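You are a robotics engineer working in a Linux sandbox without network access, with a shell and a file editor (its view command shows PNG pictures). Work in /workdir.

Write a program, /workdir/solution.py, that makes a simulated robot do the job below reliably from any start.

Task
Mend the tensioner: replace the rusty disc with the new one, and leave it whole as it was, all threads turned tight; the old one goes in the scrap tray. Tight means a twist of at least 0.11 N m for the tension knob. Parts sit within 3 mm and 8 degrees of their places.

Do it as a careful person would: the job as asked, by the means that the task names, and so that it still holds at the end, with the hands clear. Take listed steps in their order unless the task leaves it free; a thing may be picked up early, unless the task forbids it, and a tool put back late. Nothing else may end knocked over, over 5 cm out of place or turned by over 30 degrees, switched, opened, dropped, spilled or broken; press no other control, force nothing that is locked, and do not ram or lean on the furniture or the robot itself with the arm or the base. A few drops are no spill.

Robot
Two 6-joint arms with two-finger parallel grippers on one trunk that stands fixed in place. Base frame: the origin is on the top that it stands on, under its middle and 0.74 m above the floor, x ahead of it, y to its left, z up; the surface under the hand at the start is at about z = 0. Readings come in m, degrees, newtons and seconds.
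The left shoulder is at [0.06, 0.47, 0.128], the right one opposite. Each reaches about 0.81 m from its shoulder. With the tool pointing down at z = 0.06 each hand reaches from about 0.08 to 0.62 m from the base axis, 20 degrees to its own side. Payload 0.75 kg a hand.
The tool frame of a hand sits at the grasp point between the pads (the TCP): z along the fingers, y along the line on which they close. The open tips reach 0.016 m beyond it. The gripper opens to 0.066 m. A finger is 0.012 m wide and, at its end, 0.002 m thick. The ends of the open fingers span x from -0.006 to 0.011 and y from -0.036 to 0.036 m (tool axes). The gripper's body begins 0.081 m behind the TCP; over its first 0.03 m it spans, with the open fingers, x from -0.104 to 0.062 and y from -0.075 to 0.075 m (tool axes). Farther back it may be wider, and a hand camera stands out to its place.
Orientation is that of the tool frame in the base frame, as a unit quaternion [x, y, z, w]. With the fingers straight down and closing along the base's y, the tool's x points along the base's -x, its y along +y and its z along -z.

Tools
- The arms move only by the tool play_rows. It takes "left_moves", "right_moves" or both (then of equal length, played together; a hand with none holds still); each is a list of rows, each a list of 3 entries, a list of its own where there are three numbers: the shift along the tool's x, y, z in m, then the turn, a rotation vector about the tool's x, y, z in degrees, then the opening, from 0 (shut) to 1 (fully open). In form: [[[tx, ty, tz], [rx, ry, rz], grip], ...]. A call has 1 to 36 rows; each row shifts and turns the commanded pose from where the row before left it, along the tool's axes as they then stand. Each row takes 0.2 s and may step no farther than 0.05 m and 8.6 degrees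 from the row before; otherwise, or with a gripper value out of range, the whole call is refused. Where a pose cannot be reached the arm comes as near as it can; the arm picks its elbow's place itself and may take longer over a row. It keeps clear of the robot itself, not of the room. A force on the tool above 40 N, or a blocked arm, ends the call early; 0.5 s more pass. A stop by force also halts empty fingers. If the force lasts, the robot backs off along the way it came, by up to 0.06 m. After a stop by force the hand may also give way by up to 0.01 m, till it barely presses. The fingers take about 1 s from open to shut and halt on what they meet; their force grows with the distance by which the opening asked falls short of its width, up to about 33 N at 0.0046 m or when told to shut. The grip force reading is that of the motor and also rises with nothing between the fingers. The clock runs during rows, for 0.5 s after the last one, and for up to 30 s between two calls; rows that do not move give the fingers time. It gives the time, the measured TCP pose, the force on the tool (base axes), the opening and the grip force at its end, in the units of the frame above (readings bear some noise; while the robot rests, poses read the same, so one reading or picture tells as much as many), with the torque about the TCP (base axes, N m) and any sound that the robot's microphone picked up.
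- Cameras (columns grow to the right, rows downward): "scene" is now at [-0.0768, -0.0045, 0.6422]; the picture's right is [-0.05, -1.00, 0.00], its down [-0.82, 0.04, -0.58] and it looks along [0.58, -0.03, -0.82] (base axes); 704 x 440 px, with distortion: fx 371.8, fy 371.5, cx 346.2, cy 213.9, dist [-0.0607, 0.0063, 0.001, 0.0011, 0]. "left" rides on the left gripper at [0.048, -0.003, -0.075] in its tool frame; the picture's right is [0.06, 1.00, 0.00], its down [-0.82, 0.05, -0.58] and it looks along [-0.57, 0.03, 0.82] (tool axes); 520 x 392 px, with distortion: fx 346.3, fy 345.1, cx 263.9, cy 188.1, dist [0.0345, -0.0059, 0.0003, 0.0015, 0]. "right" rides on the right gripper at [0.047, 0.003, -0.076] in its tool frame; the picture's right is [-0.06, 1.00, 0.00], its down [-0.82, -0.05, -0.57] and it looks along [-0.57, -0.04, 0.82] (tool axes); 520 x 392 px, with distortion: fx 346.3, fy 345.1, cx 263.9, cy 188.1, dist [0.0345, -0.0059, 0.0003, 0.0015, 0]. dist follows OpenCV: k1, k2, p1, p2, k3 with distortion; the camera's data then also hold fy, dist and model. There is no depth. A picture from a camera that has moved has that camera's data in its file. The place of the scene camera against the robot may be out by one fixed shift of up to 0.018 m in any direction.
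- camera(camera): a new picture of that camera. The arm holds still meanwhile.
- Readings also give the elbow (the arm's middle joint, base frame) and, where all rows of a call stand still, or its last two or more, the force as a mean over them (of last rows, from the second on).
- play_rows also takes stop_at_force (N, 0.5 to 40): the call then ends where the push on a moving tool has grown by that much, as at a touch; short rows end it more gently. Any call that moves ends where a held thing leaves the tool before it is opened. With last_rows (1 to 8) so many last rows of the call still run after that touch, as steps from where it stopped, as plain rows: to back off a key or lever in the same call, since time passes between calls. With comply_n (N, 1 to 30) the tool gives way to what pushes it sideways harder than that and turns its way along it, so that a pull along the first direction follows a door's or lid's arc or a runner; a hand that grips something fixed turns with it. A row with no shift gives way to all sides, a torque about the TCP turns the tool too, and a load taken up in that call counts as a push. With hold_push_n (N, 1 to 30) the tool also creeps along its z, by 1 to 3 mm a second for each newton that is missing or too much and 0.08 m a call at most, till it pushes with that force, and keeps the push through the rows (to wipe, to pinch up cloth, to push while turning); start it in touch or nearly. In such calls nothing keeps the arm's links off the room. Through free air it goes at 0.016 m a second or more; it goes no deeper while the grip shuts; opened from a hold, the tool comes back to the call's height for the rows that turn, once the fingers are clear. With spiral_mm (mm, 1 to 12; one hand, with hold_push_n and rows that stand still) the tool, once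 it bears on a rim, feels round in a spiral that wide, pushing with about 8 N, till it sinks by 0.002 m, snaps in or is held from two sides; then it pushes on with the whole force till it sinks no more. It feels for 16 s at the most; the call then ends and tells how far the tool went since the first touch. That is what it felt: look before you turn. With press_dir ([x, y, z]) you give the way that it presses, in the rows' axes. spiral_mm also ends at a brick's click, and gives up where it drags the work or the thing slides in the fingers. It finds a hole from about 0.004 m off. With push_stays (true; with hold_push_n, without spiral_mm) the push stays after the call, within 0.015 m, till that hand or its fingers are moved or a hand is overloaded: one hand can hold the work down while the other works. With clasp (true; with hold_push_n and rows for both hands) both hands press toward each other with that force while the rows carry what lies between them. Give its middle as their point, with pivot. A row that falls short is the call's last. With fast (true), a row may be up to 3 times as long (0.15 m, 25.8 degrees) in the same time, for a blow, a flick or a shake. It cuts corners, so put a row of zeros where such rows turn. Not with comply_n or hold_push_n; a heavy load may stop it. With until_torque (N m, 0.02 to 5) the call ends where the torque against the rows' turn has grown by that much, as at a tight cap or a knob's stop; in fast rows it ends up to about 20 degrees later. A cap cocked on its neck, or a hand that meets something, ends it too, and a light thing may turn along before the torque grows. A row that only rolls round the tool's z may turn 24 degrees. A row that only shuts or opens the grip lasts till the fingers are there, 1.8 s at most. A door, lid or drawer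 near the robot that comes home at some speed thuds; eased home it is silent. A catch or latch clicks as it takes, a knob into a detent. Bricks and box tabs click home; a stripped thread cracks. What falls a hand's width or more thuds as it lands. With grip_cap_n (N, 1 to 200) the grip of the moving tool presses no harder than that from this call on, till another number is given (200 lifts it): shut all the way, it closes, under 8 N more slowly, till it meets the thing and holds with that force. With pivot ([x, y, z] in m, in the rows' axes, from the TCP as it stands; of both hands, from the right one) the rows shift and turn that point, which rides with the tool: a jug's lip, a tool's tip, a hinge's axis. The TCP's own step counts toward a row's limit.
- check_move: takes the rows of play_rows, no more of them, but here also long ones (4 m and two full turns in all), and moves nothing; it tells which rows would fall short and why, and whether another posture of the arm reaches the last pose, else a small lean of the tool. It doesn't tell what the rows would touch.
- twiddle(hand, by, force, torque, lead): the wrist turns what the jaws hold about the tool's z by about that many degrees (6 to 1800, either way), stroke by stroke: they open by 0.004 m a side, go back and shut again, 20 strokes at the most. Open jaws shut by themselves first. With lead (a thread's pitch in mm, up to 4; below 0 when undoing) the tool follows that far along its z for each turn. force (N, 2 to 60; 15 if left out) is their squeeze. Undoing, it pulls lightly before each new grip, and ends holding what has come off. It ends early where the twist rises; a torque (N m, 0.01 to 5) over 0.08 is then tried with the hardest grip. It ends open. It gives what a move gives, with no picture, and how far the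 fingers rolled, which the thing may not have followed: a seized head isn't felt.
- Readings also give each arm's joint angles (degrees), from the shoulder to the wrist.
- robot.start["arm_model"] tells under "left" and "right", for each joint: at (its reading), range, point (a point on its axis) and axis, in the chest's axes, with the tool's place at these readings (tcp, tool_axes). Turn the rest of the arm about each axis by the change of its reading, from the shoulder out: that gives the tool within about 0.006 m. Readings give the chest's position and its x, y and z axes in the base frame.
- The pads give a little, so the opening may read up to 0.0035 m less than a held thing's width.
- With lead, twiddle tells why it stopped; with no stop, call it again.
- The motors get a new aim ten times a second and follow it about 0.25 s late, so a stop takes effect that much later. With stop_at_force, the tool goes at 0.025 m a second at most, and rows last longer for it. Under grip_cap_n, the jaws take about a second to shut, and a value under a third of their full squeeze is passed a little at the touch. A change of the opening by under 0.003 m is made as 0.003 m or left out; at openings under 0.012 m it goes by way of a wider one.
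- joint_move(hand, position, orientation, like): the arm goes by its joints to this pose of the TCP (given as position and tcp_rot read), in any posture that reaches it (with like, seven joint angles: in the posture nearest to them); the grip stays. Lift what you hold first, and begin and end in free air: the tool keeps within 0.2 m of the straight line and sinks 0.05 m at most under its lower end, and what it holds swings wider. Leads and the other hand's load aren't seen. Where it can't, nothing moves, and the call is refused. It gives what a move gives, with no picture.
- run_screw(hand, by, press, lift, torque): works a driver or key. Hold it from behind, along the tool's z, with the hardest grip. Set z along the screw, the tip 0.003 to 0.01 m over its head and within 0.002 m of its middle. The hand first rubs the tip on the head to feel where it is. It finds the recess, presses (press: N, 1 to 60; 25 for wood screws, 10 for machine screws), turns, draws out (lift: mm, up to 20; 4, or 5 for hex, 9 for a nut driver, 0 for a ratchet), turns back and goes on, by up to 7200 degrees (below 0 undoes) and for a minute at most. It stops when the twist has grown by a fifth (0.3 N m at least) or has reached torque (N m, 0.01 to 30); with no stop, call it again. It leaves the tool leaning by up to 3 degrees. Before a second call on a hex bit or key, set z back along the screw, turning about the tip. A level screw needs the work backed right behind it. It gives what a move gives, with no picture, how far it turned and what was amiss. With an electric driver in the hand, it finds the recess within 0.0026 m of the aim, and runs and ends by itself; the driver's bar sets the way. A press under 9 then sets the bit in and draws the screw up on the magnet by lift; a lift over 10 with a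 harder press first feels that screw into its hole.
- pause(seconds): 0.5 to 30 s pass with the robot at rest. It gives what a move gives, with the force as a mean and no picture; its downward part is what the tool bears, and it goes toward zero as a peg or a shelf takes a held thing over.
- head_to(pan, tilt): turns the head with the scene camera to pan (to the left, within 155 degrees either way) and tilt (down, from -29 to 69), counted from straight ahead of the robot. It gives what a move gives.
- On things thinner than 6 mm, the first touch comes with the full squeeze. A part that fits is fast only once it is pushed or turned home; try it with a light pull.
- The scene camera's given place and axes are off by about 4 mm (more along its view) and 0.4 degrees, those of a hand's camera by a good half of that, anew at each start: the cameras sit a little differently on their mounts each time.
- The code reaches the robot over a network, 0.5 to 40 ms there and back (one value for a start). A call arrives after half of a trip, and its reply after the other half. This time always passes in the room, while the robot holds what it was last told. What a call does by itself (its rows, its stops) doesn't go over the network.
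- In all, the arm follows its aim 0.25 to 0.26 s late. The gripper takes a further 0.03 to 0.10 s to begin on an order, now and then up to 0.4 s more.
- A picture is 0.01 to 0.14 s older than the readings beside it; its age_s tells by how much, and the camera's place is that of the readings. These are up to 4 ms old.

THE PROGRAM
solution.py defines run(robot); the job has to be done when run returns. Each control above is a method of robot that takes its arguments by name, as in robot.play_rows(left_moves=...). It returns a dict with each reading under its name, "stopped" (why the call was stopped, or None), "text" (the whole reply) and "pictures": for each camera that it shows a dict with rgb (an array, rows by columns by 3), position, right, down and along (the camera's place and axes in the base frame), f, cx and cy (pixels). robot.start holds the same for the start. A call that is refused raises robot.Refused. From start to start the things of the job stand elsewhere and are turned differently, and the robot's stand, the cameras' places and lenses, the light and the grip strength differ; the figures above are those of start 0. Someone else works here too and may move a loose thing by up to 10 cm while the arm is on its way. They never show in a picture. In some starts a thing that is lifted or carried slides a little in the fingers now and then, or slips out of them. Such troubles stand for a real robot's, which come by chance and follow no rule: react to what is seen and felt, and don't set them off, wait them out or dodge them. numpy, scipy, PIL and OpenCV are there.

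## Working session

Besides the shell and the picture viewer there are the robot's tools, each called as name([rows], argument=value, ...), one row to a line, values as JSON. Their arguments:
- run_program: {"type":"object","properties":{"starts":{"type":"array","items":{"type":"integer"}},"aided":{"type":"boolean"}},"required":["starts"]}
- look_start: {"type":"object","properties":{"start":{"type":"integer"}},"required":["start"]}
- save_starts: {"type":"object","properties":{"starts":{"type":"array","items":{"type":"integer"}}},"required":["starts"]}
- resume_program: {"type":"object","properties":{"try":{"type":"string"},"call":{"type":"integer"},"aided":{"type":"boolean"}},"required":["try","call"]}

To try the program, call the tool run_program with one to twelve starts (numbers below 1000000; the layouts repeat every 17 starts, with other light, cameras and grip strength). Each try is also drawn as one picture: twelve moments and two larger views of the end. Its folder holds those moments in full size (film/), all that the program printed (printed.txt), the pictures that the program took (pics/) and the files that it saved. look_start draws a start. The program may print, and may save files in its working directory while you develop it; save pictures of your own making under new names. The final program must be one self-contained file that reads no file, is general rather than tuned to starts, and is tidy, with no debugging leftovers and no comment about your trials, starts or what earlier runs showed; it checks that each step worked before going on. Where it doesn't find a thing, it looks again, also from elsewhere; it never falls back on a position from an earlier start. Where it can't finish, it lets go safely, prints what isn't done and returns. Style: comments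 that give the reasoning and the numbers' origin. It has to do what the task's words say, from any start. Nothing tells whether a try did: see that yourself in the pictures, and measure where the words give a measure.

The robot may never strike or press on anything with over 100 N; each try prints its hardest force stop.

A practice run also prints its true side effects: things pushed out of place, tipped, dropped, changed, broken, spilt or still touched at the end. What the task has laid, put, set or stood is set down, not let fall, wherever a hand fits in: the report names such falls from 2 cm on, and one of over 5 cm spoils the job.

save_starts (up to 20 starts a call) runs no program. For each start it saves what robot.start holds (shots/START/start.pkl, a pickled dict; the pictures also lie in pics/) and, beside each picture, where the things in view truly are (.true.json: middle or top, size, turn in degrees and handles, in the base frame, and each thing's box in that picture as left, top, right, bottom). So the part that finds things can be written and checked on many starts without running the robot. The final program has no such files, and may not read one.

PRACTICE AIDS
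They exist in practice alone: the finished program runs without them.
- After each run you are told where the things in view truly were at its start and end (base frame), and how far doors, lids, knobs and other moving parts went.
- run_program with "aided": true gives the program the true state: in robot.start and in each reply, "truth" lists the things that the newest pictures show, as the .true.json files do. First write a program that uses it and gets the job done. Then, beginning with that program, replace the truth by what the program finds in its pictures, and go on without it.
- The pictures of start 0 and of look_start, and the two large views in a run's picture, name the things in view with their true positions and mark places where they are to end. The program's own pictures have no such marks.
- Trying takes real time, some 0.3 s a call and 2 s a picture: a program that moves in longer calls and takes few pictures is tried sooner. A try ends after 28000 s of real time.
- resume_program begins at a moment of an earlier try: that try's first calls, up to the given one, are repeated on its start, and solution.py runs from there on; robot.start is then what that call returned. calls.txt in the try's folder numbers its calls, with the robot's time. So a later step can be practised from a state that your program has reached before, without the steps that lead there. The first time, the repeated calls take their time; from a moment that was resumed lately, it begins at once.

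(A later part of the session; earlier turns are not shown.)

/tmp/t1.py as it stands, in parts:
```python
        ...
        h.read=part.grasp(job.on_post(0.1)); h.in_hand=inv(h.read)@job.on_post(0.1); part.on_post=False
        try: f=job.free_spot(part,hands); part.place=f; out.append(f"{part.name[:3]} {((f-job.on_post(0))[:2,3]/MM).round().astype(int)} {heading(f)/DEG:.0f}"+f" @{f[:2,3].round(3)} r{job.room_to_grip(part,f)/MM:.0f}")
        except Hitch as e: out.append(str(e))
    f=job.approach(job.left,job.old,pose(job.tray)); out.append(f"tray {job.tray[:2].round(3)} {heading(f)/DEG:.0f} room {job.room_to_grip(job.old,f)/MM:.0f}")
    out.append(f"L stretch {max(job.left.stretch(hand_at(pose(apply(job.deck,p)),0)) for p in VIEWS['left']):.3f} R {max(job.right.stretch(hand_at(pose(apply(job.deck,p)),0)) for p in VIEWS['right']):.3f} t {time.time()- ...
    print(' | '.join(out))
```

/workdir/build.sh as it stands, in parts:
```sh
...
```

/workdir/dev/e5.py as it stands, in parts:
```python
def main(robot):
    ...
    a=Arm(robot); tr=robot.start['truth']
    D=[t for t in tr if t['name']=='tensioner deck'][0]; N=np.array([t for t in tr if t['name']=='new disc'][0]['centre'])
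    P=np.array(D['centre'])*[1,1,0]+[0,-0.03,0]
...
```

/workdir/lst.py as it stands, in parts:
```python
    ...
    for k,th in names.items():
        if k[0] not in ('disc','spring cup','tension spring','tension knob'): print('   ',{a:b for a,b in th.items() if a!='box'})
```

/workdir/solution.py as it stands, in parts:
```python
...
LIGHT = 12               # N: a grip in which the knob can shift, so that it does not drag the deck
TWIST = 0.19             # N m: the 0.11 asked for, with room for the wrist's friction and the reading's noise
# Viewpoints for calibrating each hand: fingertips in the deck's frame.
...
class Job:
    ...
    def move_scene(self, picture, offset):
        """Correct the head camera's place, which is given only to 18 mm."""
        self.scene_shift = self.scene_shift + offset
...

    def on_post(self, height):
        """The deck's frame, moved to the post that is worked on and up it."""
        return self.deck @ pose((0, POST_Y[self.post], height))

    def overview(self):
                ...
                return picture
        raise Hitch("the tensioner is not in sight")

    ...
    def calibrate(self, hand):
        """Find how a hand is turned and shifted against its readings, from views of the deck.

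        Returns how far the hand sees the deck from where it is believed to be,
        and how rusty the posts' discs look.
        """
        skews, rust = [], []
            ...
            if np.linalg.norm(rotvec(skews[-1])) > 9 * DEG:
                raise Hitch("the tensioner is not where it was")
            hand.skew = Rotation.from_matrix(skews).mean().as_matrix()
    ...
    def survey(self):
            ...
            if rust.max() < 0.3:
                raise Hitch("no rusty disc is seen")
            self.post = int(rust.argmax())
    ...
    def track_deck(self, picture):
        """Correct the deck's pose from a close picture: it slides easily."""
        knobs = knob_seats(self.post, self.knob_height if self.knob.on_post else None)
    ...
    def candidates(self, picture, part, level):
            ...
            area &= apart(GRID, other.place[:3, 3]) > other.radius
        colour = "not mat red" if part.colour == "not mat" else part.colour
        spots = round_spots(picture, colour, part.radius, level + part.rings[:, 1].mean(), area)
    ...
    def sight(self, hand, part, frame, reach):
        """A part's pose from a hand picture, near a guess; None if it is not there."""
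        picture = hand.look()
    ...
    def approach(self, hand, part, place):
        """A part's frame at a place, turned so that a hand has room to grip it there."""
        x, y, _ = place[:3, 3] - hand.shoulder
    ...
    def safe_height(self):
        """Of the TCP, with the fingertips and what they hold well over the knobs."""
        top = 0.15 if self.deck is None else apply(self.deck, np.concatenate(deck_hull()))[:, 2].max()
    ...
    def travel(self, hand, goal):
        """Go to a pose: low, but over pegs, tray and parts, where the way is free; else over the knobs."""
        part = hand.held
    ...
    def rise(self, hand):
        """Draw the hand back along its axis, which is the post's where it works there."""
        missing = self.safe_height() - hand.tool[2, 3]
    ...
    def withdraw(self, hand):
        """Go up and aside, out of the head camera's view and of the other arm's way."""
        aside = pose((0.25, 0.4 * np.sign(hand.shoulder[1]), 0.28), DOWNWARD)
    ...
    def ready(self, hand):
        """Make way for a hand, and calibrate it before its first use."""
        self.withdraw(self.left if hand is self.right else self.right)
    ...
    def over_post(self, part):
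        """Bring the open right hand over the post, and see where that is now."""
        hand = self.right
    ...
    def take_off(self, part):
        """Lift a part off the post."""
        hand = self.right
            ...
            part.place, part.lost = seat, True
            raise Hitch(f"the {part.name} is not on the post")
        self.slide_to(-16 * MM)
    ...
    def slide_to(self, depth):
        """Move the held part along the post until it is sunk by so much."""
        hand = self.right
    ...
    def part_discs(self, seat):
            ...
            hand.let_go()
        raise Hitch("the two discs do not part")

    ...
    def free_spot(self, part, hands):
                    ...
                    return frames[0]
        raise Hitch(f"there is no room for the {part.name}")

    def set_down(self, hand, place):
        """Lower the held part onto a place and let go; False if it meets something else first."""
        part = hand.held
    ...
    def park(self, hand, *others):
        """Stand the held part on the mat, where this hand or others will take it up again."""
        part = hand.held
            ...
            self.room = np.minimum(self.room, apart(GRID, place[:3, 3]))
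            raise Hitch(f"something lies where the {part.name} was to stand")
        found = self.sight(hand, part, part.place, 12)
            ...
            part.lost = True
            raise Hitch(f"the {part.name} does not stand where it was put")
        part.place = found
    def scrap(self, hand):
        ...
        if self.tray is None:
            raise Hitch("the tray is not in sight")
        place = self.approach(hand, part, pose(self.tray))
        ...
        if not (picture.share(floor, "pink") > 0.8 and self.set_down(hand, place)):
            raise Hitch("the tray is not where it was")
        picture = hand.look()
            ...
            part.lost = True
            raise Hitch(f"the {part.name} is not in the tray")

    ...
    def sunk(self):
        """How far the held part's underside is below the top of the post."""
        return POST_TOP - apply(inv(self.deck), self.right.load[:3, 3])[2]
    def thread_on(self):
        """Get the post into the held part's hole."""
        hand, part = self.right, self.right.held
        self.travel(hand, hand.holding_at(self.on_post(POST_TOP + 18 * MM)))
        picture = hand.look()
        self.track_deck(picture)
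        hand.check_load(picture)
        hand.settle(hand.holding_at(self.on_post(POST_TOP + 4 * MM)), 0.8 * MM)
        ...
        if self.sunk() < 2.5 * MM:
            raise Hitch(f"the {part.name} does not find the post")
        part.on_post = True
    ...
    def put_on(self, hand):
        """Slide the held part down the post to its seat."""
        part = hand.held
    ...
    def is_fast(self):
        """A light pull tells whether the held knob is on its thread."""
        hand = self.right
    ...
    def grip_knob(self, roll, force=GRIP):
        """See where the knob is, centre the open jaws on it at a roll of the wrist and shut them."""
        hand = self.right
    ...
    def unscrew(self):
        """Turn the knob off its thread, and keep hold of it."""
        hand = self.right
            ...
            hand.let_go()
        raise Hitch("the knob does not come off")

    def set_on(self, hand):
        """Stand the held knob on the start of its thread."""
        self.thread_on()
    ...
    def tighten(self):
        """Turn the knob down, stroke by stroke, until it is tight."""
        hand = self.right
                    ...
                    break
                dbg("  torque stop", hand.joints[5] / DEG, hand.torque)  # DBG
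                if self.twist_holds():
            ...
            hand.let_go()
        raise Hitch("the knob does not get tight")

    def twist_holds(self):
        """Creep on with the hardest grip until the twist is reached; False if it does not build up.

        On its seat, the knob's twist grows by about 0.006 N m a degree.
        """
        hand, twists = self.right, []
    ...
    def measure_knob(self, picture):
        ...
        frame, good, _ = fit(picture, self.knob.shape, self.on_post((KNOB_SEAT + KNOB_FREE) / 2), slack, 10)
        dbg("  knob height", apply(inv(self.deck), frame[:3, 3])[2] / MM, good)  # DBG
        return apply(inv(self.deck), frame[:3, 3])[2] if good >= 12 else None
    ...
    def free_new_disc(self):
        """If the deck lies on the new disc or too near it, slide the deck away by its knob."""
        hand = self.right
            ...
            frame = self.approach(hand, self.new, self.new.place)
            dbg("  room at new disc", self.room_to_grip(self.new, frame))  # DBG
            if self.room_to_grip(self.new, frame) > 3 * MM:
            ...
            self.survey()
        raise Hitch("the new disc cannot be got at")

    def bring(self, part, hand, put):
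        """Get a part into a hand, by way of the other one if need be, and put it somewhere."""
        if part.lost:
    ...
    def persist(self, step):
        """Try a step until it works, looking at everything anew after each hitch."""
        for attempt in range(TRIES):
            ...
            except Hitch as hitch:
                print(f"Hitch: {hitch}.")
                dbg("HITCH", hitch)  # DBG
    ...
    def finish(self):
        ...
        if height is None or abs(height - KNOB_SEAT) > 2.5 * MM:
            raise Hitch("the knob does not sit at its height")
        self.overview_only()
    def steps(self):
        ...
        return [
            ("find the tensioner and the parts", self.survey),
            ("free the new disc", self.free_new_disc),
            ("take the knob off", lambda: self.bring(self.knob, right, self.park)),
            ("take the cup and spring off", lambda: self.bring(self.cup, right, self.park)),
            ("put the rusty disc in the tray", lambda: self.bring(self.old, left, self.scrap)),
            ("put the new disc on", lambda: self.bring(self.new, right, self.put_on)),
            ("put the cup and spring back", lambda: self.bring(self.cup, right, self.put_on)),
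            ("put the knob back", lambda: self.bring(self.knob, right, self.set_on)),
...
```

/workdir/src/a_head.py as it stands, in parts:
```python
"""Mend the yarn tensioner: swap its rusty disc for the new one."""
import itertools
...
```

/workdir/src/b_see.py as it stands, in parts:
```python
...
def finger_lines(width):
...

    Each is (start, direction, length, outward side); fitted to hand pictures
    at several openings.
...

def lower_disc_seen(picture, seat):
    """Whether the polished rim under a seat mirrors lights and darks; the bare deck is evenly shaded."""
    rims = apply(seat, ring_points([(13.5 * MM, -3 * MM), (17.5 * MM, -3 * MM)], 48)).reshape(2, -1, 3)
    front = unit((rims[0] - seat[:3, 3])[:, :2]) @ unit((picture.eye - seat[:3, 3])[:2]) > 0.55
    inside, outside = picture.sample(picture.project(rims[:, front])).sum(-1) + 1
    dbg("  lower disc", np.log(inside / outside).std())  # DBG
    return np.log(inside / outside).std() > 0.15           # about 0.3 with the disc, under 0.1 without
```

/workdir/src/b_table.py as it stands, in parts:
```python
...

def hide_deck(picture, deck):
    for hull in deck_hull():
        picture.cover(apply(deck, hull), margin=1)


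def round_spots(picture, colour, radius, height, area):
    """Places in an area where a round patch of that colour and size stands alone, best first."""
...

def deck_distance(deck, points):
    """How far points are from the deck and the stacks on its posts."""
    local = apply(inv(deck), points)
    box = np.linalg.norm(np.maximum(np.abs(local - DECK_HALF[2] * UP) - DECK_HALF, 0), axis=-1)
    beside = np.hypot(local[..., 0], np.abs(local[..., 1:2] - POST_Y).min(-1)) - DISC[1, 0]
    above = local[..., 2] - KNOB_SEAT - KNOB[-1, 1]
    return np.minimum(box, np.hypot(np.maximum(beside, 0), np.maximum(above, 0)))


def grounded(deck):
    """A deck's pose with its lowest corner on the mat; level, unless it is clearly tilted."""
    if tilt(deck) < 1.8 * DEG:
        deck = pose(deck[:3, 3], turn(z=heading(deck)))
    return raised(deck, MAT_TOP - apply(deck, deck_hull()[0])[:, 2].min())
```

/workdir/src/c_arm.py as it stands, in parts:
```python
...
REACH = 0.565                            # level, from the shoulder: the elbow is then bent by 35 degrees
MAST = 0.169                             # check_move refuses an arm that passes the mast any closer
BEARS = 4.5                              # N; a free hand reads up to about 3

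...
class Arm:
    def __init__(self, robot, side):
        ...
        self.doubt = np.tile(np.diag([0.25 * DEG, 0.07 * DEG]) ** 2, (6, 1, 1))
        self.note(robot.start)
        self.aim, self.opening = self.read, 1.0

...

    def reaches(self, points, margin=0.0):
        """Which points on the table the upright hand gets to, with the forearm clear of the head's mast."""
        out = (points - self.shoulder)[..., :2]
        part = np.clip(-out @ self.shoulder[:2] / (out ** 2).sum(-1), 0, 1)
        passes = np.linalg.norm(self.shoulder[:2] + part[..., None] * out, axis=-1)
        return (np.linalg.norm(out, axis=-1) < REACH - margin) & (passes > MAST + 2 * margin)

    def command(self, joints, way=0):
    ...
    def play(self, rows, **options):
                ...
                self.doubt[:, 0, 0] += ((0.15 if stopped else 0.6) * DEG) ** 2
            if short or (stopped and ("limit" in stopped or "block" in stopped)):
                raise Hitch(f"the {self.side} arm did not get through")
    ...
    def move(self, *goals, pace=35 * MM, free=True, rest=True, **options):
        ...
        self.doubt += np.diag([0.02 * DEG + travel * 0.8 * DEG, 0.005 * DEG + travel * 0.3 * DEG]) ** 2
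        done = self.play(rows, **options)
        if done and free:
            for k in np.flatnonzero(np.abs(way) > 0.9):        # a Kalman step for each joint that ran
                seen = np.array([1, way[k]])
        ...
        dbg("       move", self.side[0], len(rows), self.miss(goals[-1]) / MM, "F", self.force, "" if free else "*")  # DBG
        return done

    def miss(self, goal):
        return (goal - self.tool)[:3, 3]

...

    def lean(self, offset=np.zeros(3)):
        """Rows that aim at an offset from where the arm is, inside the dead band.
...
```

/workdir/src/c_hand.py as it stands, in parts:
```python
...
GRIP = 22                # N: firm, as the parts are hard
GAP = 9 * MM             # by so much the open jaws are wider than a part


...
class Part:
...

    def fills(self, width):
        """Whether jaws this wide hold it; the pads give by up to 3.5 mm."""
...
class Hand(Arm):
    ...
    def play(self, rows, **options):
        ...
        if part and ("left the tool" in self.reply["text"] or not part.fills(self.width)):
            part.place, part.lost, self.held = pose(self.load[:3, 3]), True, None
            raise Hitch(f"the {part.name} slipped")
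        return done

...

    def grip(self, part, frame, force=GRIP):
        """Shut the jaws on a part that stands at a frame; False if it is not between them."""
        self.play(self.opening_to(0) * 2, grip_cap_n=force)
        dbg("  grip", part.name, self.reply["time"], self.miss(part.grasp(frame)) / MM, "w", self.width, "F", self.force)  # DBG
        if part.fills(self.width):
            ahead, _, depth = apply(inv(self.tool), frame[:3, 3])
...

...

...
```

```bash
cd /workdir && cp -r src old/src_v2 && python - <<'E'
def edit(p,*pairs):
    s=open(p).read()
    for a,b in pairs:
        assert s.count(a)==1,(p,a,s.count(a))
        s=s.replace(a,b)
    open(p,'w').write(s)

edit('src/b_see.py',
('''def lower_disc_seen(''','''def front_light(picture, frame, rings):
    """Brightness along some rings, on the quarter that faces the camera."""
    points = ring_points(np.array(rings) * MM, 48)
    front = unit(points[:, :2]) @ unit(apply(inv(frame), picture.eye)[:2]) > 0.6
    return picture.sample(picture.project(apply(frame, points[front]))[None])[0].sum(-1) + 1


def spring_seen(picture, seat):
    """Whether bright coils stand over a cup's dark wall: 2.3 to 3.2 times as bright, against 0.7 without."""
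    coils = front_light(picture, seat, [(6.3, height) for height in (17, 19, 21, 23)])
    dbg("  spring", coils.mean() / front_light(picture, seat, [(9.2, 8), (9.2, 10)]).mean())  # DBG
    return coils.mean() > 1.5 * front_light(picture, seat, [(9.2, 8), (9.2, 10)]).mean()


def lower_disc_seen('''),
('''    rims = apply(seat, ring_points([(13.5 * MM, -3 * MM), (17.5 * MM, -3 * MM)], 48)).reshape(2, -1, 3)
    front = unit((rims[0] - seat[:3, 3])[:, :2]) @ unit((picture.eye - seat[:3, 3])[:2]) > 0.55
    inside, outside = picture.sample(picture.project(rims[:, front])).sum(-1) + 1
''','''    inside, outside = (front_light(picture, seat, [(radius, -3)]) for radius in (13.5, 17.5))
'''))

edit('src/b_table.py',
('''def hide_deck(picture, deck):
    for hull in deck_hull():
        picture.cover(apply(deck, hull), margin=1)


''',''),
('''def deck_distance(deck, points):
    """How far points are from the deck and the stacks on its posts."""
    local = apply(inv(deck), points)
    box = np.linalg.norm(np.maximum(np.abs(local - DECK_HALF[2] * UP) - DECK_HALF, 0), axis=-1)
    beside = np.hypot(local[..., 0], np.abs(local[..., 1:2] - POST_Y).min(-1)) - DISC[1, 0]
    above = local[..., 2] - KNOB_SEAT - KNOB[-1, 1]
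    return np.minimum(box, np.hypot(np.maximum(beside, 0), np.maximum(above, 0)))
''','''def box_distance(deck, points):
    """How far points are from the deck's body."""
    local = apply(inv(deck), points) - DECK_HALF[2] * UP
    return np.linalg.norm(np.maximum(np.abs(local) - DECK_HALF, 0), axis=-1)


def stack_distance(deck, points):
    """How far points are from the stacks on the deck's posts."""
    local = apply(inv(deck), points)
    beside = np.hypot(local[..., 0], np.abs(local[..., 1:2] - POST_Y).min(-1)) - DISC[1, 0]
    above = local[..., 2] - KNOB_SEAT - KNOB[-1, 1]
    return np.hypot(np.maximum(beside, 0), np.maximum(above, 0))


def deck_distance(deck, points):
    return np.minimum(box_distance(deck, points), stack_distance(deck, points))
'''),
('''    """A deck's pose with its lowest corner on the mat; level, unless it is clearly tilted."""''',
 '''    """A deck's pose with its lowest rounded corner on the mat; level, unless it is clearly tilted."""'''),
('''    return raised(deck, MAT_TOP - apply(deck, deck_hull()[0])[:, 2].min())
''','''    middles = deck_hull()[0] - DECK_EDGE * np.sign(deck_hull()[0] - DECK_HALF[2] * UP)
    return raised(deck, MAT_TOP + DECK_EDGE - apply(deck, middles)[:, 2].min())
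'''))

edit('src/c_arm.py',
('''MAST = 0.169                             # check_move refuses an arm that passes the mast any closer
''','''MAST = 0.178                             # from the mast's axis: check_move's 0.169, and the command's lead
'''),
('''        self.note(robot.start)
''','''        self.barred = []                  # places where it fell short
        self.note(robot.start)
'''),
('''    def reaches(self, points, margin=0.0):
        """Which points on the table the upright hand gets to, with the forearm clear of the head's mast."""
''','''    def spare(self, points):
        """How far points on the table lie within the upright hand's reach, the arm clear of the head's mast."""
'''),
('''        return (np.linalg.norm(out, axis=-1) < REACH - margin) & (passes > MAST + 2 * margin)
''','''        barred = [apart(points, place) - 15 * MM for place in self.barred]
        return np.min([REACH - np.linalg.norm(out, axis=-1), passes - MAST, *barred], 0)
'''),
('''            if short or (stopped and''','''            if short:
                self.barred.append(self.tool[:3, 3])
            if short or (stopped and'''),
('''        return done

    def miss(''','''
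    def miss('''),
('''        done = self.play(rows, **options)
        if done and free:
''','''        if self.play(rows, **options) and free:
'''),
('''    def lean(self''','''    def feel(self, goal):
        """Creep down to a pose, or to a light touch: at 6 mm a second, the late stop adds little force."""
        self.move(goal, pace=1.3 * MM, free=False, rest=False, stop_at_force=4)

    def lean(self'''))

edit('src/c_hand.py',
('''    def fills(self, width):''','''    def slack(self, along_x, along_y):
        """For fit(). A disc's sharp rim also tells its height, by its size; the other outlines are too ragged."""
        return np.r_[along_x, along_y, (2 if self.rings is DISC else 0.4) * MM, 0, 0, 0]

    def miss_at(self, frame, how):
        """Note that it is not at a place; returns the hitch to raise."""
        self.place, self.lost, self.on_post = pose(frame[:3, 3]), True, False
        return Hitch(f"the {self.name} {how}")

    def fills(self, width):'''),
('''            part.place, part.lost, self.held = pose(self.load[:3, 3]), True, None
            raise Hitch(f"the {part.name} slipped")
''','''            self.held = None
            raise part.miss_at(self.load, "slipped")
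'''),
('''        slack = np.r_[2 * MM, 0.3 * MM, 0.5 * MM, 0, 0, 0]
        frame, good, share = fit(picture, self.held.shape, self.load, slack, 10)
''','''        frame, good, share = fit(picture, self.held.shape, self.load, self.held.slack(2 * MM, 0.1 * MM), 10)
'''),
('''    def grip(self, part, frame, force=GRIP):
        """Shut the jaws on a part that stands at a frame; False if it is not between them."""
''','''    def grip(self, part, frame, force=GRIP):
        """Shut the jaws on a part that stands at a frame."""
'''),
('''        if part.fills(self.width):
            ahead, _, depth = apply(inv(self.tool), frame[:3, 3])
            self.held, self.in_hand = part, pose((ahead, 0, depth), DOWNWARD)     # the jaws centre it
        return self.held is part
''','''        if not part.fills(self.width):
            raise part.miss_at(frame, "is not between the jaws")
        ahead, _, depth = apply(inv(self.tool), frame[:3, 3])
        self.held, self.in_hand = part, pose((ahead, 0, depth), DOWNWARD)         # the jaws centre it
'''))
E
cat > src/d_job.py <<'E'
# ---------------------------------------------------------------------------
# The job
# ---------------------------------------------------------------------------
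TRIES = 6                # of each step
ROLL_END = 168 * DEG     # the wrist rolls 175 degrees either way
STROKE = ROLL_END / np.pi * PITCH        # how far a roll from end to end moves the knob
LIGHT = 12               # N: a grip in which the knob can shift, so that it does not drag the deck
TWIST = 0.19             # N m: the 0.11 asked for, with room for the wrist's friction and the reading's noise
# Places for the fingertips, in the deck's frame: to calibrate each hand with
# the whole deck in view, and to see the strip that the deck hides from the head.
VIEWS = {"right": np.array([(-30, 0, 180), (-15, 20, 145), (-20, -30, 140)]) * MM,
         "left": np.array([(-20, 75, 150), (0, 100, 140)]) * MM}
BEHIND = np.array([(50, -90, 140), (50, 10, 140)]) * MM
HEAD_TURNS = [(0, 56), (-18, 50), (18, 50)]          # pan and tilt, for a second look at the table


class Job:
    def __init__(self, robot):
        self.robot = robot
        self.right, self.left = self.hands = Hand(robot, "right"), Hand(robot, "left")
        self.scene_gains = white_balance(robot.start["pictures"]["scene"]["rgb"])
        self.scene_shift = np.zeros(3)
        self.head_turns = 0
        self.calibrated = set()
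        self.deck = self.post = self.stand = None
        self.mat = self.room = self.tray = None          # maps on GRID
        # The knob is held on the wrist's axis, so that a roll turns it on the spot.
        # A disc bears on its thin rim alone, which needs 3 mm of finger below it.
        self.knob = Part("knob", KNOB, None, KNOB_SEAT, 3.5 * MM, ahead=0)
        self.cup = Part("spring cup", CUP, "not mat", CUP_SEAT, 4 * MM)
        self.old = Part("rusty disc", DISC, "rust", DISC_SEAT, -0.5 * MM)
        self.new = Part("new disc", DISC, "not mat", DISC_SEAT, -1 * MM)
        self.new.on_post = False
        self.parts = self.knob, self.cup, self.old, self.new
        self.knob_height = KNOB_SEAT

    # -- the tensioner and the table -----------------------------------------
    def scene(self):
        """A picture from the head, with the hands out of its way."""
        for hand in self.hands:
            self.withdraw(hand)
        data = self.robot.camera(camera="scene")["pictures"]["scene"]
        return Picture(data, pose(self.scene_shift) @ given_frame(data), self.scene_gains)

    def move_scene(self, picture, offset):
        """Correct the head camera's place, which is given only to 18 mm."""
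        self.scene_shift = self.scene_shift + offset
        picture.frame = pose(offset) @ picture.frame

    def turn_head(self):
        pan, down = HEAD_TURNS[self.head_turns % len(HEAD_TURNS)]
        self.head_turns += 1
        self.robot.head_to(pan=pan, tilt=down)

    def on_post(self, height):
        """The deck's frame, moved to the post that is worked on and up it."""
        return self.deck @ pose((0, POST_Y[self.post], height))

    def view_from(self, hand, place):
        """A hand's picture from a place over the deck."""
        self.travel(hand, hand.eased(hand_at(pose(apply(self.deck, place), turn(z=heading(self.deck))), 0)))
        return hand.look()

    def calibrate(self, hand):
        """Find how a hand is turned and shifted against its readings, from views of the deck.

        Returns how far the hand sees the deck from where it is believed to be,
        and how rusty the posts' discs look.
        """
        skews, rust = [], []
        for place in VIEWS[hand.side]:
            picture = self.view_from(hand, place)
            seen = search_deck(picture, self.post, heading(self.deck))
            if seen is None:
                continue
            rust.append(rust_shares(picture, seen))
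            skews.append(self.deck[:3, :3] @ seen[:3, :3].T @ hand.skew)
            in_view = apply(inv(hand.tool), seen[:3, 3])
            # The skew is 2 to 6 degrees: much more means that the deck has been turned.
            if np.linalg.norm(rotvec(skews[-1])) > 9 * DEG:
                raise Hitch("the tensioner is not where it was")
            hand.skew = Rotation.from_matrix(skews).mean().as_matrix()
            offset = apply(hand.tool, in_view) - self.deck[:3, 3]
            hand.shift[2] -= offset[2]
            dbg("  skew", hand.side, rotvec(skews[-1]) / DEG, hand.shift / MM, offset / MM, rust[-1])  # DBG
        if not skews or np.linalg.norm(offset[:2]) > 30 * MM:
            raise Hitch("the tensioner is not where it was")
        self.calibrated.add(hand.side)
        return offset * [1, 1, 0], np.mean(rust, 0)

    def survey(self):
        """Find the deck, its rusty disc, the tray, the free parts of the mat and the new disc."""
        picture = self.scene()
        seen = search_deck(picture, self.post)
        if seen is None:
            raise Hitch("the tensioner is not in sight")
        self.deck = grounded(seen)
        self.move_scene(picture, (self.deck - seen)[:3, 3])
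        offset, rust = self.calibrate(self.right)
        # From here on, places are those that the right hand sees.
        self.deck = pose(offset) @ self.deck
        self.move_scene(picture, offset)
        if self.post is None:
            if rust.max() < 0.3:
                raise Hitch("no rusty disc is seen")
            self.post = int(rust.argmax())
            self.knob.colour = KNOB_COLOURS[self.post]
        green, _ = from_above(picture, "mat", MAT_TOP)
        self.mat = outline(green)
        self.room = depth_inside(green | (depth_inside(self.mat) < 8 * MM))      # from things on the mat
        red = outline(from_above(picture, "red", (TRAY_FLOOR + TRAY_RIM) / 2)[0])
        self.tray = depth_inside(red) - depth_inside(~red)                       # from its wall, inward
        if self.new.place is None:
            spots = self.candidates(picture, self.new)
            self.new.place, self.new.lost = (spots[0], False) if spots else (None, True)
        dbg("  survey", self.deck[:3, 3], rotvec(self.deck) / DEG, "new", self.new.lost or self.new.place[:3, 3])  # DBG

    def track_deck(self, picture):
        """Correct the deck's pose from a close picture: it slides easily."""
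        knobs = knob_seats(self.post, self.knob_height if self.knob.on_post else None)
        # A deck that lies with an end on something may also sink.
        sinks = tilt(self.deck) > 1 * DEG
        slack = np.r_[3 * MM, 3 * MM, (0.1 + 0.4 * sinks) * MM, 0.2 * sinks * DEG, 0, 2 * DEG]
        deck, good, share = fit(picture, deck_shape(knobs), self.deck, slack, 12)
        colours = [picture.share(apply(deck, ring_points([(11 * MM, 12 * MM)]) + seat), colour)
                   for colour, seat in knob_seats(self.post)]
        dbg("  deck", (deck @ inv(self.deck) @ self.on_post(POST_TOP) - self.on_post(POST_TOP))[:3, 3] / MM, rotvec(inv(self.deck) @ deck) / DEG, good, round(share, 2), np.round(colours, 1))  # DBG
        if good < 20 or share < 0.22 or any(colour < 0.4 for colour in colours):
            raise Hitch("the tensioner is not where it was")
        self.deck = deck

    # -- the loose parts -----------------------------------------------------
    def loose(self, but=None):
        return [part for part in self.parts
                if part is not but and not (part.on_post or part.lost) and part.place is not None]

    def candidates(self, picture, part):
        """Poses at which a picture may show a part that lies about, best first."""
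        def spots(colour, level, area):
            found = round_spots(picture, colour, part.radius, level + part.rings[:, 1].mean(), area)
            return [pose((x, y, level)) for x, y, _ in found]

        box, *stacks = (apply(self.deck, hull) for hull in deck_hull())
        for stack in stacks:
            picture.cover(stack, margin=1)
        # On the white deck, only a coloured part stands out.
        top, coloured = self.on_post(2 * DECK_HALF[2])[2, 3], part.colour != "not mat"
        on_deck = spots(part.colour, top, box_distance(self.deck, GRID + (top - 10 * MM) * UP) == 0) if coloured else []
        picture.cover(box, margin=1)
        area = depth_inside(~self.mat) < 10 * MM
        for other in self.loose(part):
            area &= apart(GRID, other.place[:3, 3]) > other.radius
        if part is self.cup and self.stand is not None:
            area &= apart(GRID, self.stand) > 20 * MM            # the empty stand looks much like it
        colour = part.colour if coloured else "not mat red"
        return spots(colour, STAND_TOP if part is self.new else MAT_TOP, area) + on_deck

    def sight(self, hand, part, frame, reach):
        """A part's pose from a hand picture, near a guess; None if it is not there."""
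        found, good, share = fit(hand.look(), part.shape, frame, part.slack(6 * MM, 6 * MM), reach)
        dbg("  seen", part.name, found[2, 3] / MM, (found - frame)[:3, 3] / MM, good, round(share, 2))  # DBG
        return found if good >= 12 and share > (0.5 if part.rings is DISC else 0.3) else None

    def look_closer(self, part, spot):
        """A part's pose as a hand sees it over a spot; None if it is not there or out of reach."""
        hand = self.right if self.right.spare(spot[:3, 3]) > 0 else self.left
        if hand.spare(spot[:3, 3]) <= 0:
            return None
        frame = self.approach(hand, part, spot)
        self.ready(hand)
        hand.opening_to(FULL_OPENING)
        self.travel(hand, hand.eased(raised(part.grasp(frame), 90 * MM)))
        return self.sight(hand, part, frame, 24)

    def search(self, part):
        """Find a part that is not where it should be: from the head, from behind the deck, on the post."""
        post = self.on_post(0)[:3, 3]
        last = post if part.place is None else part.place[:3, 3]
        for place in (None, *BEHIND):
            self.ready(self.right)
            picture = self.scene() if place is None else self.view_from(self.right, place)
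            for spot in sorted(self.candidates(picture, part), key=lambda spot: apart(spot[:3, 3], last)):
                found = self.look_closer(part, spot)
                if found is not None:
                    part.place, part.lost = found, False
                    return
        if part.place is None or apart(last, post) > 40 * MM:
            raise Hitch(f"the {part.name} is not in sight or not in reach")
        part.on_post, part.lost = True, False                    # the next grip will tell

    # -- moving about --------------------------------------------------------
    def clearance(self, tool, width, part=None, on_deck=False):
        """The hand's least distance from deck, tray and other parts, and from what stands behind the mat."""
        points = apply(tool, hand_points(width))
        gaps = [(stack_distance if on_deck else deck_distance)(self.deck, points)]
        if self.mat is not None:
            gaps.append(GRID[self.mat][:, 0].max() + 10 * MM - points[:, 0])
            gaps.append(np.maximum(np.abs(look_up(self.tray, points)), points[:, 2] - TRAY_RIM))
        for other in self.loose(part):
            beside = apart(points, other.place[:3, 3]) - other.radius
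            gaps.append(np.maximum(beside, points[:, 2] - other.place[2, 3] - other.height))
        return np.min(gaps)

    def room_to_grip(self, part, frame):
        on_deck = frame[2, 3] > MAT_TOP + 1.5 * DECK_HALF[2]
        return self.clearance(part.grasp(frame), 2 * part.radius + WIDE_GAP, part, on_deck)

    def approach(self, hand, part, place):
        """A part's frame at a place, turned so that a hand has room to grip it there."""
        x, y, _ = place[:3, 3] - hand.shoulder
        yaws = heading(self.deck) + np.array([0, 30, -30, 60, -60, 88, -88]) * DEG
        frames = [pose(place[:3, 3], turn(z=yaw)) for yaw in yaws if abs(np.arctan2(y, x) - yaw) < ROLL_END - 5 * DEG]
        return max(frames, key=lambda frame: min(self.room_to_grip(part, frame), 12 * MM))

    def safe_height(self):
        """Of the TCP, with the fingertips and what they hold well over the knobs."""
        top = 0.15 if self.deck is None else apply(self.deck, np.concatenate(deck_hull()))[:, 2].max()
        return top + TIP + 16 * MM

    def travel(self, hand, goal):
        """Go to a pose: low, but over pegs, tray and parts, where the way is free; else over the knobs."""
        part = hand.held
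        for height in (TIP + 55 * MM, self.safe_height()):
            up, over = (hand.eased(raised(end, max(height - end[2, 3], 0))) for end in (hand.tool, goal))
            way = [between(up, over, share) for share in np.linspace(0, 1, 12)]
            if min(self.clearance(tool, hand.width, part) for tool in way) > 15 * MM:
                break
        corners = [corner for corner, end in ((up, hand.tool), (over, goal)) if (corner - end)[2, 3] > 3 * MM]
        hand.move(*corners, goal, pace=(25 if part else 40) * MM)

    def face_deck(self):
        """Roll the right wrist so that its camera sees the deck from the front; False if it does already."""
        hand = self.right
        facing = hand.solve(hand.as_read(hand_at(self.on_post(KNOB_SEAT), 0)), hand.joints * [1, 1, 1, 1, 1, 0])
        spin = facing[5] - hand.joints[5]
        return abs(spin) > 10 * DEG and hand.play(hand.rolling(spin))

    def rise(self, hand):
        """Draw the hand back along its axis, which is the post's where it works there."""
        missing = self.safe_height() - hand.tool[2, 3]
        if missing > 3 * MM:
            hand.move(hand.eased(hand.tool @ pose(-missing * UP)), pace=15 * MM, free=False)
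        if hand is self.right and self.post is not None and hand.joints[5] < -15 * DEG:
            self.face_deck()                               # else the short way round passes the wrist's end

    def withdraw(self, hand):
        """Go up and aside, out of the head camera's view and of the other arm's way."""
        aside = pose((0.25, 0.4 * np.sign(hand.shoulder[1]), 0.28), DOWNWARD)
        if apart(hand.tool[:3, 3], aside[:3, 3]) > 30 * MM:
            self.rise(hand)
            hand.move(aside, pace=48 * MM)

    def ready(self, hand):
        """Make way for a hand, and calibrate it before its first use."""
        self.withdraw(self.left if hand is self.right else self.right)
        if hand.side not in self.calibrated:
            hand.shift -= self.calibrate(hand)[0]

    # -- picking up ----------------------------------------------------------
    def over_post(self, part):
        """Bring the open right hand over the post, and see where that is now."""
        hand = self.right
        hand.opening_to(2 * part.radius + GAP)
        self.travel(hand, hand_at(self.on_post(POST_TOP), 24 * MM, part.ahead))
        picture = hand.look()
        self.track_deck(picture)
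        return picture

    def sunk(self):
        """How far the held part's underside is below the top of the post."""
        return POST_TOP - apply(inv(self.deck), self.right.load[:3, 3])[2]

    def slide_to(self, depth):
        """Move the held part along the post until it is sunk by so much."""
        hand = self.right
        hand.move(hand.tool @ pose((depth - self.sunk()) * UP), pace=8 * MM, free=False)

    def grip_on_post(self, part):
        self.right.settle(part.grasp(self.on_post(part.seat)), 0.7 * MM)
        self.right.grip(part, self.on_post(part.seat))

    def part_discs(self, disc):
        """Lift the upper disc most of the way. The one under it may cling to it: then both go back."""
        hand = self.right
        for _ in range(4):
            self.grip_on_post(disc)
            self.slide_to(9 * MM)
            if lower_disc_seen(hand.look(), self.on_post(DISC_SEAT)):
                return
            self.slide_to(POST_TOP - DISC_SEAT - 2 * MM)
            hand.let_go()
        raise Hitch("the two discs do not part")

    def take_off(self, part):
        """Lift a part off the post."""
        if part is self.knob:
            self.unscrew()
        else:
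            picture = self.over_post(part)
            if part is self.old and rust_shares(picture, self.deck)[self.post] < 0.3:
                raise part.miss_at(self.on_post(part.seat), "is not on the post")
            (self.grip_on_post if part is self.cup else self.part_discs)(part)
        self.slide_to(-16 * MM)
        part.on_post = False
        self.face_deck()

    def fetch(self, hand, part):
        """Pick a part up from where it lies, looking again at each stage of the way down."""
        frame = self.approach(hand, part, part.place)
        dbg("  fetch", part.name, hand.side, frame[:3, 3], heading(frame) / DEG, self.room_to_grip(part, frame))  # DBG
        if self.room_to_grip(part, frame) < 1 * MM:
            raise part.miss_at(frame, "lies too close to something")
        hand.opening_to(2 * part.radius + WIDE_GAP)
        self.travel(hand, hand.eased(raised(part.grasp(frame), 60 * MM)))
        for height, reach in ((25 * MM, 20), (6 * MM, 12), (None, 8)):
            found = self.sight(hand, part, frame, reach)
            if found is not None:
                part.place = frame = found
            elif height:                                   # from closest, the hand's shadow may hide it
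                raise part.miss_at(frame, "is not where it was")
            if height:
                hand.move(raised(part.grasp(frame), height), pace=15 * MM)
        if part is self.new and abs(frame[2, 3] - STAND_TOP - 2 * MM) < 6 * MM:
            self.stand = frame[:3, 3]
            hand.settle(part.grasp(frame))
        elif part.rings is DISC:
            # A disc that lies flat is only caught with the fingertips right on the surface.
            hand.settle(hand_at(frame, 4 * MM, part.ahead), 1.5 * MM)
            under = hand.touch_down(hand_at(frame, 0, part.ahead))
            if part is self.new and under > 2.2 * MM:      # its rim is then 3.5 mm lower than it should be
                raise part.miss_at(frame, "lies upside down")
        else:
            hand.settle(part.grasp(frame))
        hand.look()  # DBG
        hand.grip(part, frame)
        hand.move(raised(hand.tool, 22 * MM), pace=8 * MM, free=False)
        hand.check_load(hand.look())

    def pick(self, hand, part):
        self.ready(hand)
        if part.on_post:
            self.take_off(part)
        else:
            self.fetch(hand, part)

    # -- putting down --------------------------------------------------------
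    def free_spot(self, part, hands):
        """A free place on the mat, near by, where all these hands can grip a part."""
        room = np.minimum(self.room, deck_distance(self.deck, GRID + MAT_TOP * UP))
        for other in self.loose(part):
            room = np.minimum(room, apart(GRID, other.place[:3, 3]) - 25 * MM)
        spare = np.min([hand.spare(GRID) for hand in hands], 0)
        # Little of the mat is in reach of both arms: that is kept for handing over, and used to the edge.
        free = (room > 25 * MM) & (spare > 3 * MM) & (depth_inside(self.mat) > (18 if len(hands) > 1 else 30) * MM)
        for hand in set(self.hands) - set(hands):
            free &= apart(GRID, hand.shoulder) > REACH + 30 * MM
        # The hands disagree by some millimetres, so reach to spare is worth a longer way.
        cost = apart(GRID, hands[0].load[:3, 3]) - 8 * np.minimum(spare, 18 * MM)
        spots, cost, free = (chart[::2, ::5] for chart in (GRID, cost, free))
        spots = spots[free][cost[free].argsort()] + MAT_TOP * UP
        # Right over the knobs the gripper's body has 6 mm to spare; more is better.
        for need in (10 * MM, 5 * MM):
            for spot in spots:
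                frames = [self.approach(hand, part, pose(spot)) for hand in hands]
                if min(self.room_to_grip(part, frame) for frame in frames) > need:
                    return frames[0]
        raise Hitch(f"there is no room for the {part.name}")

    def set_down(self, hand, place):
        """Lower the held part onto a place and let go; False if it meets something else first."""
        part = hand.held
        hand.move(hand.holding_at(raised(place, 8 * MM)), pace=12 * MM)
        if hand.touch_down(hand.holding_at(place)) > 8 * MM:
            return False
        part.place = pose(hand.load[:3, 3])
        hand.let_go()
        hand.move(raised(hand.tool, 40 * MM), pace=15 * MM)
        return True

    def park(self, hand, *others):
        """Stand the held part on the mat, where this hand or others will take it up again."""
        part = hand.held
        place = self.free_spot(part, (hand, *others))
        dbg("  park", part.name, place[:3, 3], heading(place) / DEG)  # DBG
        self.travel(hand, hand.holding_at(raised(place, 30 * MM)))
        hand.check_load(hand.look())
        if not self.set_down(hand, place):
            self.room = np.minimum(self.room, apart(GRID, place[:3, 3]))
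            raise Hitch(f"something lies where the {part.name} was to stand")
        found = self.sight(hand, part, part.place, 12)
        if found is None:
            raise part.miss_at(part.place, "does not stand where it was put")
        part.place = found

    def scrap(self, hand):
        """Lay the held disc into the tray, as far as can be from its walls and from the deck."""
        part = hand.held
        room = np.minimum(self.tray, deck_distance(self.deck, GRID + TRAY_RIM * UP) - 8 * MM)
        if room.max() < 20 * MM:
            raise Hitch("the tray is not in sight")
        place = self.approach(hand, part, pose(GRID[room > room.max() - 2 * MM].mean(0) + TRAY_FLOOR * UP))
        self.travel(hand, hand.holding_at(raised(place, 45 * MM)))
        picture = hand.look()
        picture.cover(apply(hand.load, ring_points(part.rings)))
        floor = apply(place, ring_points([(12 * MM, 0), (22 * MM, 0)], 32))
        dbg("  tray", place[:3, 3], heading(place) / DEG, self.room_to_grip(part, place), picture.share(floor, "pink"))  # DBG
        if not (picture.share(floor, "pink") > 0.8 and self.set_down(hand, place)):
            raise Hitch("the tray is not where it was")
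        picture = hand.look()
        face = picture.share(apply(part.place, ring_points([(9 * MM, 1 * MM)])), "rust")
        around = picture.share(apply(part.place, ring_points([(21 * MM, 0)])), "pink")
        dbg("  in tray", face, around)  # DBG
        if not (face > 0.3 and around > 0.5):
            raise part.miss_at(part.place, "is not in the tray")

    # -- onto the post -------------------------------------------------------
    def thread_on(self):
        """Get the post into the held part's hole.

        The hole leaves under 1 mm of play, and a firm push beside it would tip
        the part in the jaws. So the hand feels its way, aims anew after a miss,
        and only then searches in a spiral.
        """
        hand, part = self.right, self.right.held
        # Beside the hole a part stops within 1.5 mm of the top; the knob meets its thread 5 mm down.
        need = (3.6 if part is self.knob else 5.5) * MM
        for attempt in range(6):
            self.travel(hand, hand.holding_at(self.on_post(POST_TOP + 18 * MM)))
            picture = hand.look()
            self.track_deck(picture)
            hand.check_load(picture)
            hand.settle(hand.holding_at(self.on_post(POST_TOP + 4 * MM)), 0.8 * MM)
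            inside = hand.holding_at(self.on_post(POST_TOP - 8 * MM))
            hand.feel(inside)
            dbg("  probe", part.name, self.sunk() / MM)  # DBG
            if attempt >= 3 and self.sunk() < 2 * MM:
                hand.play(hand.still(4), hold_push_n=5, spiral_mm=4)
                dbg("  spiral", self.sunk() / MM, hand.force)  # DBG
            if 2 * MM < self.sunk() < need:
                hand.press(inside)
                dbg("  pressed", self.sunk() / MM, hand.force)  # DBG
            if self.sunk() > need:
                part.on_post = True
                # The post now says best where the part is in the hand.
                hand.in_hand[:2, 3] = apply(inv(hand.tool), self.on_post(POST_TOP - self.sunk())[:3, 3])[:2]
                return
        raise Hitch(f"the {part.name} does not find the post")

    def put_on(self, hand):
        """Slide the held part down the post to its seat."""
        part = hand.held
        self.thread_on()
        depth = POST_TOP - part.seat
        for _ in range(6):
            if self.sunk() > depth - 2 * MM:
                break
            if hand.press(hand.holding_at(self.on_post(POST_TOP - min(self.sunk() + 12 * MM, depth)))):
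                hand.play(hand.lean())                     # it binds: ease off and go on
        dbg("  seated", part.name, self.sunk() / MM, depth / MM)  # DBG
        if self.sunk() < depth - 4 * MM:
            raise Hitch(f"the {part.name} sticks on the post")
        hand.let_go()
        hand.move(hand_at(self.on_post(POST_TOP), 24 * MM), pace=15 * MM)
        if part is self.cup and not spring_seen(hand.look(), self.on_post(CUP_SEAT)):
            raise Hitch("the spring is not seen in its cup")

    # -- the knob ------------------------------------------------------------
    def see_knob(self):
        """From over the post, measure the knob's height on it, to about 1 mm."""
        picture, middle = self.over_post(self.knob), self.on_post((KNOB_SEAT + KNOB_FREE) / 2)
        frame, good, _ = fit(picture, self.knob.shape, middle, np.r_[0.3 * MM, 0.3 * MM, 5 * MM, 0, 0, 0], 10)
        dbg("  knob height", apply(inv(self.deck), frame[:3, 3])[2] / MM, good)  # DBG
        if good < 12:
            raise self.knob.miss_at(middle, "is not on the post")
        self.knob_height = np.clip(apply(inv(self.deck), frame[:3, 3])[2], KNOB_SEAT, KNOB_FREE)

    def grip_knob(self, roll, force=GRIP):
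        """See where the knob is, centre the open jaws on it at a roll of the wrist and shut them."""
        hand = self.right
        if self.face_deck():
            self.track_deck(hand.look())
        else:
            hand.move(self.knob.grasp(self.on_post(self.knob_height)), pace=15 * MM)
        knob = self.on_post(self.knob_height)
        if roll is not None:
            hand.play(hand.rolling(roll - hand.joints[5]))
        axes = hand.tool[:3, :3]
        upright = turn(*np.cross(axes[:, 2], -self.deck[:3, 2])) @ axes
        hand.settle(pose(self.knob.grasp(knob)[:3, 3], upright), 1.2 * MM, 3)
        hand.grip(self.knob, knob, force)

    def is_fast(self):
        """A light pull tells whether the held knob is on its thread."""
        hand = self.right
        hand.play(hand.lean(7 * MM * self.deck[:3, 2]) + hand.still(2))
        dbg("  pull", hand.force)  # DBG
        if hand.force[2] > -BEARS:
            hand.move(hand.tool @ pose(-2.5 * MM * UP), free=False, rest=False)
        fast = hand.force[2] < -BEARS
        if fast:
            hand.play(hand.lean())
        return fast

    def unscrew(self):
        """Turn the knob off its thread, and keep hold of it."""
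        hand = self.right
        self.see_knob()
        for _ in range(14):
            self.grip_knob(ROLL_END)
            hand.play(hand.lean(1.5 * MM * self.deck[:3, 2]) + hand.rolling(-2 * ROLL_END))
            self.knob_height = min(self.knob_height + STROKE, KNOB_FREE)
            dbg("  stroke", hand.reply["time"], self.knob_height / MM, hand.force, hand.width)  # DBG
            if self.knob_height == KNOB_FREE and not self.is_fast():
                return
            hand.let_go()
        raise Hitch("the knob does not come off")

    def set_on(self, hand):
        """Stand the held knob on the start of its thread."""
        self.thread_on()
        self.knob_height = KNOB_FREE
        hand.let_go()                                      # it rights itself, and is gripped anew for turning

    def twist_holds(self):
        """Creep on with the hardest grip until the twist is reached; False if it does not build up.

        On its seat, the knob's twist grows by about 0.006 N m a degree.
        """
        hand, twists = self.right, []
        hand.play(hand.lean(), grip_cap_n=33)
        while len(twists) < 16 and hand.joints[5] < ROLL_END + 2 * DEG:
            hand.play(hand.rolling(2.5 * DEG) + hand.still(2))
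            twists.append(hand.torque[2])
            dbg("    twist", hand.joints[5] / DEG, hand.torque, hand.force, hand.width)  # DBG
            if len(twists) >= 3 and not 0.06 < np.mean(twists[-3:]) < TWIST:
                return np.mean(twists[-3:]) >= TWIST
        return False

    def tighten(self):
        """Turn the knob down, stroke by stroke, until it is tight."""
        hand = self.right
        for _ in range(12):
            near = self.knob_height < KNOB_SEAT + 1.5 * STROKE
            self.grip_knob(-ROLL_END, GRIP if near else LIGHT)
            hand.play(hand.lean(-3 * MM * self.deck[:3, 2]))             # a slight push lets the thread catch
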